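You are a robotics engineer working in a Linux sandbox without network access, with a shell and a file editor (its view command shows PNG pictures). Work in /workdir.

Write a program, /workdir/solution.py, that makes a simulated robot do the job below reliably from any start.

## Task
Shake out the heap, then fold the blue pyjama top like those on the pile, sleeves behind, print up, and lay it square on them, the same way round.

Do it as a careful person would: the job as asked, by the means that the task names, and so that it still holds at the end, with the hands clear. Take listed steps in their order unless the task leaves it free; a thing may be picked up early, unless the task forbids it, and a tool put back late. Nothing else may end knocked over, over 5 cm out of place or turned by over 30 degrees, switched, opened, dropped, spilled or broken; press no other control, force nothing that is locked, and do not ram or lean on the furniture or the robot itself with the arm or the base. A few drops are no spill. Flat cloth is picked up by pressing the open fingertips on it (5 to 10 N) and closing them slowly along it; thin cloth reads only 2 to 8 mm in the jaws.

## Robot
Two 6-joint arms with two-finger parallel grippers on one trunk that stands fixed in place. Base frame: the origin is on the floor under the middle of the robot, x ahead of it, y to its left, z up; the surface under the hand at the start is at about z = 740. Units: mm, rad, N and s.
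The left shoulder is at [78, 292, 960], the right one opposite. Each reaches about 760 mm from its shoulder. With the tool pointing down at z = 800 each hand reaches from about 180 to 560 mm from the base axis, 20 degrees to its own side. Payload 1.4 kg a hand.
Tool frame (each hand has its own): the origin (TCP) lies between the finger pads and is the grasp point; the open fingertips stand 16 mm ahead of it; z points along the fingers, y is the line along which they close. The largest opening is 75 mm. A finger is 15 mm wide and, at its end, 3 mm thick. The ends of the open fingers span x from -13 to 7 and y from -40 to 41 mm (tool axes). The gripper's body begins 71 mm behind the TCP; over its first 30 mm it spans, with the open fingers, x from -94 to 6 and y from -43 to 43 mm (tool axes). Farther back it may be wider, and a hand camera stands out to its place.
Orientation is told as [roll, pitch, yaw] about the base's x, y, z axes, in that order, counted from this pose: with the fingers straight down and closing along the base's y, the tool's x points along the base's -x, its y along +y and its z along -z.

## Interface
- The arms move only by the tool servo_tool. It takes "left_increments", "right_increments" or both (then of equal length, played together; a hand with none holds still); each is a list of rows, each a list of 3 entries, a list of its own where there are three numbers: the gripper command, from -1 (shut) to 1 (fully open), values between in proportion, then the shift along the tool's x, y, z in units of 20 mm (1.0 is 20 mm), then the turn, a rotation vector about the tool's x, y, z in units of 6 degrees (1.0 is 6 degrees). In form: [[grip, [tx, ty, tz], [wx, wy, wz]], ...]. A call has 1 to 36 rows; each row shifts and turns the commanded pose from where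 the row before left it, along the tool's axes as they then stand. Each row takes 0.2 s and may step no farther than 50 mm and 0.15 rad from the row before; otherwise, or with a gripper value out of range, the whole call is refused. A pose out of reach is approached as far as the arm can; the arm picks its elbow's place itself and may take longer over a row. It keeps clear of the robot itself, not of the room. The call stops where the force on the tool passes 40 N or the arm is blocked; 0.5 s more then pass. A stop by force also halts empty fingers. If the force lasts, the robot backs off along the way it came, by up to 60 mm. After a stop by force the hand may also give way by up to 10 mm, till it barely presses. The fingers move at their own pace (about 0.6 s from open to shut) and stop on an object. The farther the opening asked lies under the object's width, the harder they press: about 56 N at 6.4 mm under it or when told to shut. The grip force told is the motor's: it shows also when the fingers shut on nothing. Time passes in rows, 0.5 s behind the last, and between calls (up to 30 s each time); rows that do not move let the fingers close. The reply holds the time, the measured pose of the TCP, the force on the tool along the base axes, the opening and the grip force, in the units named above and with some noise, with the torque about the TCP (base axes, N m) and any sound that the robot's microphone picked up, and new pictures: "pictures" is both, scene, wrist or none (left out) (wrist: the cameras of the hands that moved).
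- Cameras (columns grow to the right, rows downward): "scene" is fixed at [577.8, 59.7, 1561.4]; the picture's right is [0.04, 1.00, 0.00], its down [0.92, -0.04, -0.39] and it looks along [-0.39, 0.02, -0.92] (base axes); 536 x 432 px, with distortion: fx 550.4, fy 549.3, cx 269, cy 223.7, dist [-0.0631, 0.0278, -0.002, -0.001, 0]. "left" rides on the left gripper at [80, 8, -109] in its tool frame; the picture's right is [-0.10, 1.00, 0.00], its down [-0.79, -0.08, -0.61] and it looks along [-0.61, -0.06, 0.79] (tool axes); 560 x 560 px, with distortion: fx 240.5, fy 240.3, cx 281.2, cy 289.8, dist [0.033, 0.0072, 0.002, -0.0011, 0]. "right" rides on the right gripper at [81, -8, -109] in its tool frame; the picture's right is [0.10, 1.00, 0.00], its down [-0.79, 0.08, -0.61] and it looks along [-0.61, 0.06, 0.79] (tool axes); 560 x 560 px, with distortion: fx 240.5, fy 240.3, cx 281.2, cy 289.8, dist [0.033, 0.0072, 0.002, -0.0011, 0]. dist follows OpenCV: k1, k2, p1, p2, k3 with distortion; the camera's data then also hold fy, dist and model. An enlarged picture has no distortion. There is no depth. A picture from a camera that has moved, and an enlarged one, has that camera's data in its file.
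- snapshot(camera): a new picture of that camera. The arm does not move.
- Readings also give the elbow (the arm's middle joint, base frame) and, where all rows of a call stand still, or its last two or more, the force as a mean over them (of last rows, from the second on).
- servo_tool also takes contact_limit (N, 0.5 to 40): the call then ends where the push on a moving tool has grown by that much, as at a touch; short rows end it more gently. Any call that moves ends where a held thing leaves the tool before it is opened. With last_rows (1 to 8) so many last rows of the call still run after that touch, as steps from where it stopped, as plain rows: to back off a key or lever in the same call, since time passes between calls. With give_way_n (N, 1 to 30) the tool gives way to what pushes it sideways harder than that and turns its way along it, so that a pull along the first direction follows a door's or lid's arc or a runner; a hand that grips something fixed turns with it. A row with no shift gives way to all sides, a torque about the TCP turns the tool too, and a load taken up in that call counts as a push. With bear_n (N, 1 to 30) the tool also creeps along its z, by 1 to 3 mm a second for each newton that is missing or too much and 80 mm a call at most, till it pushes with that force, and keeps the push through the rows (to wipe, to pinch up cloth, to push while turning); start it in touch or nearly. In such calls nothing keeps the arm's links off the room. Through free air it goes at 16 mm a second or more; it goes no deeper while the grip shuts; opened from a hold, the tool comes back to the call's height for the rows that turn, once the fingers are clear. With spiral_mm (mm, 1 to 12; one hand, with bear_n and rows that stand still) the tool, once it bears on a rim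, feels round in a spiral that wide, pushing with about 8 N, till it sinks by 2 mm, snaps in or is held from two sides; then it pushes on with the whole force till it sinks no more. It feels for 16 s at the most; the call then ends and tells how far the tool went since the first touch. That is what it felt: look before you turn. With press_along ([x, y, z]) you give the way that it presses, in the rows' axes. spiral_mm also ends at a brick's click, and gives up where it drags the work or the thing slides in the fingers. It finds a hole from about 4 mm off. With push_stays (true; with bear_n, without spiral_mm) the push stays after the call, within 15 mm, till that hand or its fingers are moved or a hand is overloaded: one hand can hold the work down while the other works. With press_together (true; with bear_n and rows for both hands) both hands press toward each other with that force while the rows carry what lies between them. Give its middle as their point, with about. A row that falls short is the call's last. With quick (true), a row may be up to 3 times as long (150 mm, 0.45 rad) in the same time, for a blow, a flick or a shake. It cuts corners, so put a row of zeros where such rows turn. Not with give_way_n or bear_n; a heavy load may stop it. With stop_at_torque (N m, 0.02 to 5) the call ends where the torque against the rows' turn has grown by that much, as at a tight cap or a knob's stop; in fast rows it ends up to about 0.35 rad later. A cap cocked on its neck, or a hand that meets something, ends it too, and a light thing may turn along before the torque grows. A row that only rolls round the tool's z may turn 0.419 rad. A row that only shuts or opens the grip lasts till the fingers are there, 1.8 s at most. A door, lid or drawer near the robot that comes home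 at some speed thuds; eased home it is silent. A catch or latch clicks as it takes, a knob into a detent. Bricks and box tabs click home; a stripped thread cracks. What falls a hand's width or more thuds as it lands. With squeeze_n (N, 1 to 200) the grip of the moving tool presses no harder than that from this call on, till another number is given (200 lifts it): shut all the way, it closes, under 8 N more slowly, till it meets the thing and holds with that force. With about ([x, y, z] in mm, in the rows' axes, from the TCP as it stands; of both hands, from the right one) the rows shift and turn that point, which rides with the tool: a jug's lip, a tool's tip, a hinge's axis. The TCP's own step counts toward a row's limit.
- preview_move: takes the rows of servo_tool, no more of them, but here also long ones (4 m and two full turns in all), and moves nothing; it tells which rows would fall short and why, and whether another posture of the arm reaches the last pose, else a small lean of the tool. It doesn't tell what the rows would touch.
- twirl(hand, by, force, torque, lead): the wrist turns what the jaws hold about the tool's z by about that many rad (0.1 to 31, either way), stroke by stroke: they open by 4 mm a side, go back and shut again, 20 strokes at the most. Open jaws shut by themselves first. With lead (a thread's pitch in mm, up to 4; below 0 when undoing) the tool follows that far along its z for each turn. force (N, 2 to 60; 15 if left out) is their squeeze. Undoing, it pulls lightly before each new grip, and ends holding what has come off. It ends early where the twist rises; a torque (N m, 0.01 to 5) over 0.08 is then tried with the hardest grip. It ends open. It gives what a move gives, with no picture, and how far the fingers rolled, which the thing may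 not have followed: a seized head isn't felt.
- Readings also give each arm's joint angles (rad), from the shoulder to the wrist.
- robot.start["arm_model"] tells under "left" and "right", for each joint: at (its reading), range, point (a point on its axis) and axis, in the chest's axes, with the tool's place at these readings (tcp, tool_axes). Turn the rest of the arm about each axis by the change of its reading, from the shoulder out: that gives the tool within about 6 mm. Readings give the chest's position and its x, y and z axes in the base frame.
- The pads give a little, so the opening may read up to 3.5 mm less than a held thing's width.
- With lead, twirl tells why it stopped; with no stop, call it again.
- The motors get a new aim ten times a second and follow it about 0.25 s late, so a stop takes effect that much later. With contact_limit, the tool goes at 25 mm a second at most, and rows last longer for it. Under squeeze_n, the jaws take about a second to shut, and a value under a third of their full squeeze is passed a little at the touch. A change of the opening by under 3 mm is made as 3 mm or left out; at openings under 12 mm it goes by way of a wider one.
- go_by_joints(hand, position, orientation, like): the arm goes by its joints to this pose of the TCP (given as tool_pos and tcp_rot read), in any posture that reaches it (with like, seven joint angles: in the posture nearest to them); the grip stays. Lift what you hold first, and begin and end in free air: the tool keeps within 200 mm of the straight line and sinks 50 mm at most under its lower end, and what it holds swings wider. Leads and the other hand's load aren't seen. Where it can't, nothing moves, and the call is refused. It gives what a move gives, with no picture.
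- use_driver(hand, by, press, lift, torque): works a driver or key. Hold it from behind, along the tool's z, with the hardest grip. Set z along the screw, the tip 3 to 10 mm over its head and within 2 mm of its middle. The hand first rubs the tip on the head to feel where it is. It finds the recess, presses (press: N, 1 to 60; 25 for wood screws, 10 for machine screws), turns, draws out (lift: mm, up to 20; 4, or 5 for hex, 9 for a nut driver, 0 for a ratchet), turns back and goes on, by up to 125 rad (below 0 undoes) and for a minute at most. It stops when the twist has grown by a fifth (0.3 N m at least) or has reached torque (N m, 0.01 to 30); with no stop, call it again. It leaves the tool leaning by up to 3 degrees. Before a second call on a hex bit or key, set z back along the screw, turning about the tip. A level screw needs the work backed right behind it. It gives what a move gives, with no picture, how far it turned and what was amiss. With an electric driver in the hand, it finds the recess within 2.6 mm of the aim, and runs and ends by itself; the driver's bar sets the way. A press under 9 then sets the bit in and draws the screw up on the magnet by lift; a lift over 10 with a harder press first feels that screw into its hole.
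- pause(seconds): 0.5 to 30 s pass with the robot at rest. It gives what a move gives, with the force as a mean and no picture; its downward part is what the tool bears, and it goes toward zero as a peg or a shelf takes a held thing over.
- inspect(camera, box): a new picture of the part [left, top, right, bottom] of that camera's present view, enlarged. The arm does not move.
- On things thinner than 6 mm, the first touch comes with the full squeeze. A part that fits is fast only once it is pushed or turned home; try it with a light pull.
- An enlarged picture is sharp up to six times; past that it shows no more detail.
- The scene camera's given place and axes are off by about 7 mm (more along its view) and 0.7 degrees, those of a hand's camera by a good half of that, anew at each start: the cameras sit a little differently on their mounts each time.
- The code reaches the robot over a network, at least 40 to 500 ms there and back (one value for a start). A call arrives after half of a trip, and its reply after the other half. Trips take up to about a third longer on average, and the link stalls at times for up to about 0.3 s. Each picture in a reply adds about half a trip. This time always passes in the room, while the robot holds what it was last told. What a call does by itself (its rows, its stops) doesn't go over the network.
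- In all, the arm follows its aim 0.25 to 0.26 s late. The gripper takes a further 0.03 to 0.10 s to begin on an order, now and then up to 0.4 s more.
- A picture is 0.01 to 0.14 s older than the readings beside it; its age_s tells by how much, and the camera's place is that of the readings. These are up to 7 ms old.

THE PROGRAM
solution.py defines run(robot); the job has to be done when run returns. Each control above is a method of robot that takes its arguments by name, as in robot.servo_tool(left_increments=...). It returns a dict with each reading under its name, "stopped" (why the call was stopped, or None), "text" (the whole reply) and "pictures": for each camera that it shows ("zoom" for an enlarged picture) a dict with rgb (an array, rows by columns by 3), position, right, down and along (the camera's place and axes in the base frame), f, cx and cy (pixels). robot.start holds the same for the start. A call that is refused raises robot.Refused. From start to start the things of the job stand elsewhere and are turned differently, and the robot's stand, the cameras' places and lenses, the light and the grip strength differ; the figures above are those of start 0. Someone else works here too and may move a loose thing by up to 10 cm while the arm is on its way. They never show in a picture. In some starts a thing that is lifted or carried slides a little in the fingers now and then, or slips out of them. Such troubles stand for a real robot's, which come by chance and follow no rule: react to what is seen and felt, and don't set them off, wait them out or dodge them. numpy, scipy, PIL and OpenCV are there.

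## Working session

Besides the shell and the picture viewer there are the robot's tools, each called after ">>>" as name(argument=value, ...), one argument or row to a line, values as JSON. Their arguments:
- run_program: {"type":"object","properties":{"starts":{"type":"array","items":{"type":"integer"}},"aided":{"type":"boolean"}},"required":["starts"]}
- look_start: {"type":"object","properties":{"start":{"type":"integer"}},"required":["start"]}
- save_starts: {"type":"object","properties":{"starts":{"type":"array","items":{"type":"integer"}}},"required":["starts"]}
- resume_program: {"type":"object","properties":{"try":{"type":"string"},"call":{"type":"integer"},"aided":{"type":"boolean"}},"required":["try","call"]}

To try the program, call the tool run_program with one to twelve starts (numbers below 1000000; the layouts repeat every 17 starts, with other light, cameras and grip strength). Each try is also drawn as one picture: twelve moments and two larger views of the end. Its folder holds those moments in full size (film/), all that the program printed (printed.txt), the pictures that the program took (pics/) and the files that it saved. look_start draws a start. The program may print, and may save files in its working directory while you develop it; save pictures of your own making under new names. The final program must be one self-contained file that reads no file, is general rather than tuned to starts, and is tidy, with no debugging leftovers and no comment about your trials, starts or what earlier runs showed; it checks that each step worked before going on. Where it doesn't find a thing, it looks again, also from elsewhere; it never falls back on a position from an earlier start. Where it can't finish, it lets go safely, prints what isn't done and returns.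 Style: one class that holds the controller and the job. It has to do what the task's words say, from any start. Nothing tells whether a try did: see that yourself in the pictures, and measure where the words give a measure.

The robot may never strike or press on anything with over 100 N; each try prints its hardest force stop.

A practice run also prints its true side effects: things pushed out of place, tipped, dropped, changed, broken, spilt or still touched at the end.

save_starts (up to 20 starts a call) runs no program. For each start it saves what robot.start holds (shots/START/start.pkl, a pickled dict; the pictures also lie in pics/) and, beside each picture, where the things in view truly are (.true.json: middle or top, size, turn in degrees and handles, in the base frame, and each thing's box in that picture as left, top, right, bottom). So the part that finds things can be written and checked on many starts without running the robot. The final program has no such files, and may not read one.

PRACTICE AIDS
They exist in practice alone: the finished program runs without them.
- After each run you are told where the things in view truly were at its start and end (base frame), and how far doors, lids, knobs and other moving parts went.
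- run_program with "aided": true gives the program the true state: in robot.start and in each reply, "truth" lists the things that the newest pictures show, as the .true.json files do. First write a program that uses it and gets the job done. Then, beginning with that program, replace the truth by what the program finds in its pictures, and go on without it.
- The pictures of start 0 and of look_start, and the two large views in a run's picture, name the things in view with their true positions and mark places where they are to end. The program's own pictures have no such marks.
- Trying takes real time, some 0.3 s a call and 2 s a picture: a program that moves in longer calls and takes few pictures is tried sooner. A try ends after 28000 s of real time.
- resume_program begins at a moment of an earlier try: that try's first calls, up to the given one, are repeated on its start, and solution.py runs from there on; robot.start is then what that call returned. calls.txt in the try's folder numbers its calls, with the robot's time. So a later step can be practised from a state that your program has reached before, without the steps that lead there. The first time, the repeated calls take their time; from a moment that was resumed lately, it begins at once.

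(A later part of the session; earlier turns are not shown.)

```bash
cd /workdir; cat dev/e_hand.py dev/g_pile.py dev/z_dev.py dev/common.py
```

```text
    # ---------------------------------------------------------------- grasps

    def grasps_at(self, points, closings, twist=15.0, tilt=5.0, floor=TABLE_Z):
        """Poses with level fingertips at points that close about along bearings (None: any), or None."""
        choices = []
        for hand, point in points.items():
            outward = azimuth(hand, point)
            off = 0.0 if closings[hand] is None else wrap(closings[hand] - 90 - outward, 180)
            offs = [off] + ([off - np.sign(off) * 180] if abs(off) > 60 else [])
            choices.append([(attitude(outward + off, tilt), attitude(outward + off / 2, 20)) for off in offs])
        options = [self.arranged(points, *({hand: own[part] for hand, own in zip(points, choice)} for part in (0, 1)),
                                 twist=twist, level=0.04, floor=floor, rises=(0, 50))
                   for choice in itertools.product(*choices)]
        cost, poses = min(options, key=lambda option: option[0])
        return poses if np.isfinite(cost) else None

    def ways_through(self, stations, turned=0.0, floor=TABLE_Z, twist=15.0):
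        """Poses through stations ({hand: fingertip point}, tilt) for hands that turn their load by so many degrees."""
        last = {hand: self.aim(hand)[1] for hand in stations[0][0]}
        closings = {hand: bearing(rotation[:, 1]) + turned for hand, rotation in last.items()}
        ways = {hand: [] for hand in last}
        for points, tilt in stations:
            wishes = {hand: attitude(azimuth(hand, point), tilt, closings[hand] - 90 - azimuth(hand, point))
                      for hand, point in points.items()}
            cost, poses = self.arranged(points, wishes, last, twist=twist, floor=floor)
            if np.isinf(cost):
                raise Unfinished("the arms cannot carry the top along its way")
            for hand, pose in poses.items():
                ways[hand].append(pose)
                last[hand] = pose[1]
        return ways

    def close_view(self, hand):
        view = self.view_of(hand, self.reply["pictures"][hand])
        view["position"], view["rotation"] = self.camera_pose(view, self.wrist_error[hand], self.mount_error[hand])
        return view

    def pinch(self, grasps, outline, opening=40.0, hover=70.0, depth=12.0):
        """Presses the open fingertips on cloth and closes them along it, after a close look at its outline.

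        Gives, for each hand that holds cloth, the shift by which the look corrected its place.
        """
        for hand in grasps:
            self.opening[hand] = opening
        if not self.travel({hand: raised(pose, hover) for hand, pose in grasps.items()}, pictures="wrist"):
            return {}
        shifts, above = {}, {}
        for hand, (position, rotation) in grasps.items():
            view, point = self.close_view(hand), tips_of(grasps[hand])
            shift, match = self.outline_shift(view, outline, point)
            slant = (point - view["position"])[:2] / (view["position"][2] - point[2])
            shifts[hand] = shift - slant * (slant @ shift) / (slant @ slant + 0.5) if match > 0.8 else np.zeros(2)
            above[hand] = position + at_height(shifts[hand] - 16 * rotation[:2, 2], 22), rotation
            self.note("shift", hand, shift, shifts[hand], round(match, 2))
        if not self.move(above, step=30, settle=2):
            return {}
        paths = {}
        for hand in grasps:
            position, rotation = self.aim(hand)
            aim = position + 0.7 * np.clip(position - self.pose(hand)[0], -12, 12) - UP * 22
            paths[hand] = [(aim - UP * sink, rotation, opening) for sink in (-4, 0.5 * depth, depth, depth)]
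            paths[hand].append((aim - UP * depth, rotation, 0.0))
        self.play(paths)
        return {hand: shifts[hand] for hand in grasps if self.holds(hand)}

    def let_go(self, hands, opening=30.0, rise=70.0):
        self.jaws(hands, opening)
        self.move({hand: raised(self.aim(hand), rise) for hand in hands})

    def shake(self, hands, stroke, times):
        aims = {hand: self.aim(hand) for hand in hands}
        self.play({hand: [(position + share * stroke, rotation, 0.0) for share in [1, 0] * times]
                   for hand, (position, rotation) in aims.items()}, quick=True)

    @staticmethod
    def abreast(frame, stations):
        """Stations of both hands side by side, from (s, height over the table, distance apart, tilt) in a frame."""
        return [({hand: at_height(frame.xy(s, side * width / 2), TABLE_Z + height) for hand, side in zip(HANDS, (1, -1))},
                 tilt) for s, height, width, tilt in stations]

    def pair(self, frame, stations, toe_in=0.0):
        """Poses of both hands abreast that lean along a frame's heading, turned toward each other by toe_in."""
        ways = {hand: [] for hand in HANDS}
        for points, tilt in self.abreast(frame, stations):
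            for hand, side in zip(HANDS, (1, -1)):
                ways[hand].append(self.eased(hand, on_tips(points[hand], attitude(frame.heading - side * toe_in, tilt))))
        return ways

    # ------------------------------------------------------------------ pile

    def draw_pile(self, pile, goal):
        """Presses the right hand's open fingertips on the pile and slides it round the arm's base to a frame."""
        base = ARM_BASE["right"][:2]
        first, last = pile.origin - base, goal.origin - base
        swing, twist = wrap(bearing(last) - bearing(first)), wrap(goal.heading - pile.heading)
        grip = pile.st(pile.origin - np.clip(np.linalg.norm(first) - 520, 0, 85) * unit(bearing(first)))
        count = int(np.clip(np.linalg.norm(last - first) / 70, 1, 8)) + 1
        points, headings = [], []
        for share in np.linspace(0, 1, count):
            radius = np.linalg.norm(first) * (1 - share) + np.linalg.norm(last) * share
            radius += max(370 - radius, 0) * np.sin(np.pi * share)
            frame = Frame(base + radius * unit(bearing(first) + swing * share), pile.heading + twist * share)
            points.append(at_height(frame.xy(*grip), PILE_Z))
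            headings.append(bearing(first) + (swing - twist) * 0.3 + twist * share)
        way = []
        for point, heading in zip(points, headings):
            cost, poses = self.arranged({"right": point}, {"right": attitude(heading, 0)},
                                        {"right": way[-1][1] if way else attitude(heading, 20)}, twist=3, level=0.02)
            if np.isinf(cost):
                return False
            way.append(poses["right"])
        self.opening["right"] = 75.0
        if not self.travel({"right": raised(way[0], 50)}):
            return False
        self.move({"right": raised(way[0], 5)}, step=25, settle=1)
        depth = self.press_depth
        self.move({"right": raised(way[0], -depth - np.clip(self.pose("right")[0] - way[0][0] - 5, -8, 8)[2])}, step=15, settle=1)
        start, sunk = self.pose("right")[0], self.aim("right")[0][2] - way[0][0][2]
        self.move({"right": [raised(pose, sunk) for pose in way[1:]]}, step=22, settle=1)
        short = (way[-1][0] - way[0][0]) - (self.pose("right")[0] - start)
        self.move({"right": (self.aim("right")[0] + at_height(short, 0), way[-1][1])}, step=22, settle=1)
        position, rotation = self.pose("right")
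        return self.move({"right": [(at_height(position, self.aim("right")[0][2]), rotation), (position + UP * 70, rotation)]}, step=30)

    def push_way(self, pile, goal):
        """Poses in which the right hand's open fingers push the pile's side straight to a frame, or None."""
        way = pile.st(goal.origin)
        axis = int(abs(way[1]) > abs(way[0]))
        inward = np.eye(2)[axis] * np.sign(way[axis])
        touch = -way / abs(way[axis]) * PILE_HALF[axis] - 9 * inward
        twist = wrap(goal.heading - pile.heading)
        options = []
        for about, tilt in ((0, 24), (180, -4)):
            poses, total = [], 0.0
            for share, back in ((0, 28), (0, 0), (0.5, 0), (1, 0), (1, 22)):
                frame = Frame(pile.xy(*way * share), pile.heading + twist * share)
                normal = frame.heading + bearing(inward)
                cost, found = self.arranged({"right": at_height(frame.xy(*(touch - back * inward)), TABLE_Z + 9)},
                                            {"right": attitude(normal + about, tilt)}, twist=2, lean=10, level=0.2)
                pose = found["right"]
                leading = np.degrees(np.arcsin(pose[1][:2, 2] @ unit(normal)))
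                total += cost if leading > abs(tilt) - 12 and abs(pose[1][2, 1]) < 0.4 else np.inf
                poses.append(raised(pose, 37 * abs(pose[1][2, 1])))
                if np.isinf(total):
                    break
            if np.isfinite(total) and abs(joints_for("right", poses[0])[5] - joints_for("right", poses[-1])[5]) < 2.5:
                options.append((total, poses))
        return min(options, key=lambda option: option[0])[1] if options else None

    def push_plan(self, pile, home):
        """The next push that brings the pile home, straight or by way of one more, and the frame that it leads to."""
        def slant(start, end):
            way = np.abs(pile.st(end) - pile.st(start))
            return np.degrees(np.arctan2(way.min(), way.max()))

        reach = np.linalg.norm(home.origin - pile.origin)
        twist = np.clip(wrap(home.heading - pile.heading), -reach / 7, reach / 7)
        grid = Frame((pile.origin + home.origin) / 2, pile.heading, (-400, 401), (-400, 401), max(reach / 14, 6))
        options = [(-1e3, home.origin)] if slant(pile.origin, home.origin) < 25 else []
        for stop in grid.points(0).reshape(-1, 3)[:, :2]:
            legs = np.linalg.norm(stop - pile.origin), np.linalg.norm(home.origin - stop)
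            if min(legs) > reach / 8 and sum(legs) < 1.7 * reach and self.on_table(stop) > 90:
                slants = slant(pile.origin, stop), slant(stop, home.origin)
                if max(slants) < 22:
                    options.append((np.dot(legs, 1 + np.array(slants) / 40), stop))
        for _, stop in sorted(options, key=lambda option: option[0])[:60]:
            share = np.linalg.norm(stop - pile.origin) / (np.linalg.norm(stop - pile.origin) + np.linalg.norm(home.origin - stop))
            between = Frame(stop, pile.heading + twist * share)
            way = self.push_way(pile, between)
            if way and (share == 1 or self.push_way(between, Frame(home.origin, pile.heading + twist))):
                return way, between
        return None, pile

    def push_pile(self, way):
        self.opening["right"] = 75.0
        if self.travel({"right": raised(way[0], 80)}):
            self.move({"right": way[:-1]}, step=18, settle=1)
            self.move({"right": [way[-1], raised(way[-1], 90)]}, step=30)

import os, time, pickle
np.set_printoptions(precision=1, suppress=True, linewidth=200)
KNOWN = ['t', 'chest position', 'chest axes', 'stops so far'] + [h + '_' + k for h in HANDS for k in ('tool_pos', 'tcp_rot', 'ft_force', 'moment', 'finger_gap', 'gripper_force', 'joint angles', 'elbow', 'mean force')]
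class Dev(TopFolder):
    def __init__(s, robot):
        s.logf = open('log.txt', 'w'); s.t0 = time.time(); s.nd = 0
        s.N = int(os.getcwd().split('start')[-1].split('_')[0])
        super().__init__(robot)
    def log(s, *a):
        s.logf.write(' '.join(str(x) for x in a) + '\n'); s.logf.flush()
    note = log
    def play(s, paths, **kw):
        ok = super().play(paths, **kw); L = s.reply
        if len(next(iter(paths.values()))) <= 36:
            s.log('t %.1f real %d' % (L['t'], time.time() - s.t0), [l for l in L['text'].split('\n') if l.split(':')[0] not in KNOWN and 'joints allow' not in l] or '',
              *['| %s %s e%s F%s g%s' % (h[0], np.round(p[-1][0]).astype(int), np.round(s.pose(h)[0] - p[-1][0]).astype(int), np.round(L[h+'_ft_force']).astype(int), L[h+'_finger_gap']) for h, p in paths.items()])
        return ok
    def dump(s, name, views, **extra):
        s.nd += 1
        pickle.dump(dict(state={k: v for k, v in s.__dict__.items() if k not in ('robot', 'logf', 'reply')}, views=views, truth=s.reply.get('truth'), **extra), open('%02d_%s.pkl' % (s.nd, name), 'wb'))
class Exp0(Dev):
    def survey(s):
        views = [s.view_of(c, p) for c, p in s.reply['pictures'].items() if c != 'scene']; s.truth_pile = None
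        for l, r in [((330, -5, 1030, 12, 30), (330, -10, 1030, 12, -30)), ((380, -35, 1060, 23, -30), (320, -55, 1060, 15, 30)), ((220, -25, 1110, 32), (220, 25, 1110, 32))]:
            s.move(dict(left=radial_pose('left', *l), right=radial_pose('right', *r)), by_joints=True, settle=1, pictures='wrist')
            views += [s.view_of(c, p) for c, p in s.reply['pictures'].items()]
            for t in s.reply.get('truth', []):
                if 'orange' in t['name']: s.truth_pile = t
        s.calibrate(views)
        return [s.locate(v) for v in views]
    def T(s, key='blue'):
        for t in s.reply.get('truth', []):
            if key in t['name']: s.log('   T', {k: v for k, v in t.items() if k not in ('box',)})
```

>>> run_program(
  starts=[3,5,11,14,15,20,22,28,8,13,4,6],
  aided=true,
)

```text
start 3: the program ran to its end; ended at 176 s after 61 calls; force stops 0; side effects: none; picture: runs/019_start3/film.png
truly, at the start (base frame, mm): blue pyjama top middle [360.0, 139.0, 771.0], its own corners (two of the hem, then the upper outer ends) [[291.0, 101.0, 741.0], [354.0, 139.0, 742.0], [447.0, 66.0, 741.0], [280.0, 186.0, 741.0]], the middle of its top edge [447.0, 151.0, 745.0], 21% lying open
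truly, at the end (base frame, mm): blue pyjama top middle [502.0, -385.0, 760.0], its own corners (two of the hem, then the upper outer ends) [[393.0, -338.0, 752.0], [521.0, -481.0, 742.0], [493.0, -447.0, 743.0], [579.0, -419.0, 758.0]], the middle of its top edge [501.0, -248.0, 749.0], 29% lying open; folded orange pyjama top middle [370.0, -504.0, 771.0], turned -129.0 degrees; folded green pyjama top middle [369.0, -497.0, 750.0], turned -129.0 degrees

start 5: the program ran to its end; ended at 157 s after 54 calls; force stops 0; side effects: pyjama pile was pushed out of place; pyjama top is still touched; picture: runs/019_start5/film.png
truly, at the start (base frame, mm): blue pyjama top middle [436.0, 78.0, 771.0], its own corners (two of the hem, then the upper outer ends) [[358.0, 70.0, 741.0], [431.0, 80.0, 742.0], [488.0, -23.0, 741.0], [381.0, 153.0, 741.0]], the middle of its top edge [521.0, 55.0, 745.0], 20% lying open
truly, at the end (base frame, mm): blue pyjama top middle [367.0, -7.0, 749.0], its own corners (two of the hem, then the upper outer ends) [[361.0, 126.0, 758.0], [324.0, -131.0, 763.0], [345.0, -133.0, 743.0], [375.0, 133.0, 741.0]], the middle of its top edge [264.0, -12.0, 742.0], 42% lying open; folded green pyjama top middle [432.0, -273.0, 750.0], turned -101.0 degrees; folded orange pyjama top middle [434.0, -271.0, 771.0], turned -98.0 degrees

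start 11: the program ran to its end; ended at 196 s after 73 calls; force stops 0; side effects: pyjama pile was pushed out of place; pyjama top is still touched; picture: runs/019_start11/film.png
truly, at the start (base frame, mm): blue pyjama top middle [452.0, 57.0, 771.0], its own corners (two of the hem, then the upper outer ends) [[374.0, 61.0, 741.0], [447.0, 60.0, 742.0], [489.0, -50.0, 741.0], [409.0, 140.0, 741.0]], the middle of its top edge [533.0, 22.0, 745.0], 21% lying open
truly, at the end (base frame, mm): blue pyjama top middle [392.0, 11.0, 756.0], its own corners (two of the hem, then the upper outer ends) [[375.0, 134.0, 772.0], [412.0, -76.0, 785.0], [404.0, -57.0, 750.0], [435.0, 99.0, 749.0]], the middle of its top edge [274.0, 0.0, 744.0], 28% lying open; folded green pyjama top middle [431.0, -277.0, 750.0], turned -89.0 degrees; folded orange pyjama top middle [430.0, -282.0, 771.0], turned -86.0 degrees

start 14: the program ran to its end; ended at 161 s after 57 calls; force stops 0; side effects: pyjama pile was pushed out of place; pyjama top is still touched; picture: runs/019_start14/film.png
truly, at the start (base frame, mm): blue pyjama top middle [373.0, 100.0, 771.0], its own corners (two of the hem, then the upper outer ends) [[295.0, 90.0, 741.0], [367.0, 102.0, 742.0], [428.0, 1.0, 741.0], [315.0, 173.0, 741.0]], the middle of its top edge [459.0, 79.0, 745.0], 20% lying open
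truly, at the end (base frame, mm): blue pyjama top middle [411.0, -77.0, 757.0], its own corners (two of the hem, then the upper outer ends) [[487.0, 57.0, 745.0], [455.0, -156.0, 771.0], [377.0, -150.0, 754.0], [390.0, -10.0, 741.0]], the middle of its top edge [318.0, -40.0, 741.0], 29% lying open; folded green pyjama top middle [423.0, -284.0, 750.0], turned -123.0 degrees; folded orange pyjama top middle [425.0, -292.0, 771.0], turned -120.0 degrees

start 15: the program ran to its end; ended at 232 s after 79 calls; force stops 0; side effects: none; picture: runs/019_start15/film.png
truly, at the start (base frame, mm): blue pyjama top middle [399.0, 142.0, 771.0], its own corners (two of the hem, then the upper outer ends) [[324.0, 163.0, 741.0], [395.0, 146.0, 742.0], [411.0, 29.0, 741.0], [375.0, 232.0, 741.0]], the middle of its top edge [470.0, 90.0, 745.0], 20% lying open
truly, at the end (base frame, mm): blue pyjama top middle [442.0, -607.0, 780.0], its own corners (two of the hem, then the upper outer ends) [[346.0, -518.0, 784.0], [299.0, -724.0, 747.0], [363.0, -614.0, 798.0], [554.0, -519.0, 741.0]], the middle of its top edge [380.0, -533.0, 770.0], 43% lying open; folded orange pyjama top middle [413.0, -639.0, 771.0], turned -105.0 degrees; folded green pyjama top middle [411.0, -636.0, 750.0], turned -107.0 degrees

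start 20: the program ran to its end; ended at 229 s after 84 calls; force stops 0; side effects: none; picture: runs/019_start20/film.png
truly, at the start (base frame, mm): blue pyjama top middle [360.0, 139.0, 771.0], its own corners (two of the hem, then the upper outer ends) [[291.0, 101.0, 741.0], [354.0, 139.0, 742.0], [447.0, 66.0, 741.0], [280.0, 186.0, 741.0]], the middle of its top edge [447.0, 151.0, 745.0], 21% lying open
truly, at the end (base frame, mm): blue pyjama top middle [391.0, -444.0, 776.0], its own corners (two of the hem, then the upper outer ends) [[356.0, -366.0, 747.0], [196.0, -517.0, 753.0], [357.0, -407.0, 783.0], [489.0, -421.0, 749.0]], the middle of its top edge [448.0, -373.0, 742.0], 37% lying open; folded orange pyjama top middle [367.0, -506.0, 771.0], turned -125.0 degrees

start 22: the program ran to its end; ended at 235 s after 76 calls; force stops 0; side effects: pyjama pile was pushed out of place; pyjama top is still touched; picture: runs/019_start22/film.png
truly, at the start (base frame, mm): blue pyjama top middle [436.0, 78.0, 771.0], its own corners (two of the hem, then the upper outer ends) [[358.0, 70.0, 741.0], [431.0, 80.0, 742.0], [488.0, -23.0, 741.0], [381.0, 153.0, 741.0]], the middle of its top edge [521.0, 55.0, 745.0], 20% lying open
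truly, at the end (base frame, mm): blue pyjama top middle [399.0, -21.0, 758.0], its own corners (two of the hem, then the upper outer ends) [[380.0, 43.0, 785.0], [325.0, -83.0, 776.0], [397.0, -70.0, 772.0], [424.0, 17.0, 758.0]], the middle of its top edge [271.0, -17.0, 742.0], 24% lying open; folded orange pyjama top middle [433.0, -272.0, 771.0], turned -99.0 degrees; folded green pyjama top middle [426.0, -281.0, 750.0], turned -102.0 degrees

start 28: the program ran to its end; ended at 185 s after 67 calls; force stops 0; side effects: none; picture: runs/019_start28/film.png
truly, at the start (base frame, mm): blue pyjama top middle [452.0, 57.0, 771.0], its own corners (two of the hem, then the upper outer ends) [[374.0, 61.0, 741.0], [447.0, 60.0, 742.0], [489.0, -50.0, 741.0], [409.0, 140.0, 741.0]], the middle of its top edge [533.0, 22.0, 745.0], 21% lying open
truly, at the end (base frame, mm): blue pyjama top middle [461.0, -549.0, 782.0], its own corners (two of the hem, then the upper outer ends) [[305.0, -573.0, 783.0], [442.0, -709.0, 795.0], [485.0, -579.0, 789.0], [509.0, -434.0, 754.0]], the middle of its top edge [518.0, -434.0, 744.0], 38% lying open; folded orange pyjama top middle [459.0, -606.0, 771.0], turned -68.0 degrees

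start 8: the program ran to its end; ended at 207 s after 75 calls; force stops 0; side effects: pyjama pile was pushed out of place; pyjama top is still touched; picture: runs/019_start8/film.png
truly, at the start (base frame, mm): blue pyjama top middle [493.0, 34.0, 771.0], its own corners (two of the hem, then the upper outer ends) [[421.0, 4.0, 741.0], [488.0, 35.0, 742.0], [572.0, -48.0, 741.0], [419.0, 90.0, 741.0]], the middle of its top edge [582.0, 36.0, 745.0], 21% lying open
truly, at the end (base frame, mm): blue pyjama top middle [401.0, -14.0, 757.0], its own corners (two of the hem, then the upper outer ends) [[350.0, 108.0, 752.0], [378.0, -131.0, 756.0], [415.0, -50.0, 751.0], [424.0, 37.0, 749.0]], the middle of its top edge [305.0, -18.0, 742.0], 26% lying open; folded orange pyjama top middle [429.0, -295.0, 771.0], turned -75.0 degrees; folded green pyjama top middle [424.0, -294.0, 750.0], turned -77.0 degrees

start 13: the program ran to its end; ended at 180 s after 64 calls; force stops 0; side effects: none; picture: runs/019_start13/film.png
truly, at the start (base frame, mm): blue pyjama top middle [455.0, 94.0, 771.0], its own corners (two of the hem, then the upper outer ends) [[377.0, 92.0, 741.0], [450.0, 96.0, 742.0], [499.0, -11.0, 741.0], [407.0, 173.0, 741.0]], the middle of its top edge [538.0, 63.0, 745.0], 21% lying open
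truly, at the end (base frame, mm): blue pyjama top middle [498.0, -547.0, 774.0], its own corners (two of the hem, then the upper outer ends) [[389.0, -494.0, 747.0], [468.0, -758.0, 754.0], [495.0, -562.0, 788.0], [572.0, -407.0, 769.0]], the middle of its top edge [533.0, -442.0, 741.0], 45% lying open; folded orange pyjama top middle [498.0, -607.0, 771.0], turned -71.0 degrees; folded green pyjama top middle [494.0, -595.0, 750.0], turned -72.0 degrees

start 4: the program ran to its end; ended at 236 s after 88 calls; force stops 1, the hardest at 40 N; side effects: none; picture: runs/019_start4/film.png
truly, at the start (base frame, mm): blue pyjama top middle [475.0, 56.0, 771.0], its own corners (two of the hem, then the upper outer ends) [[398.0, 42.0, 741.0], [470.0, 58.0, 742.0], [536.0, -40.0, 741.0], [414.0, 126.0, 741.0]], the middle of its top edge [562.0, 40.0, 745.0], 21% lying open
truly, at the end (base frame, mm): blue pyjama top middle [382.0, -565.0, 796.0], its own corners (two of the hem, then the upper outer ends) [[508.0, -567.0, 787.0], [396.0, -690.0, 777.0], [323.0, -695.0, 788.0], [331.0, -565.0, 816.0]], the middle of its top edge [515.0, -570.0, 797.0], 29% lying open; folded orange pyjama top middle [426.0, -598.0, 771.0], turned -118.0 degrees; folded green pyjama top middle [402.0, -575.0, 750.0], turned -119.0 degrees

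start 6: the program ran to its end; ended at 138 s after 53 calls; force stops 0; side effects: pyjama pile was pushed out of place; pyjama top is still touched; picture: runs/019_start6/film.png
truly, at the start (base frame, mm): blue pyjama top middle [521.0, 175.0, 771.0], its own corners (two of the hem, then the upper outer ends) [[443.0, 182.0, 741.0], [516.0, 178.0, 742.0], [553.0, 66.0, 741.0], [481.0, 259.0, 741.0]], the middle of its top edge [600.0, 136.0, 745.0], 21% lying open
truly, at the end (base frame, mm): blue pyjama top middle [375.0, 45.0, 749.0], its own corners (two of the hem, then the upper outer ends) [[348.0, 163.0, 750.0], [342.0, -84.0, 752.0], [365.0, -115.0, 746.0], [418.0, 217.0, 741.0]], the middle of its top edge [272.0, 51.0, 742.0], 43% lying open; folded orange pyjama top middle [432.0, -215.0, 769.0], turned -86.0 degrees; folded green pyjama top middle [429.0, -214.0, 750.0], turned -88.0 degrees
```

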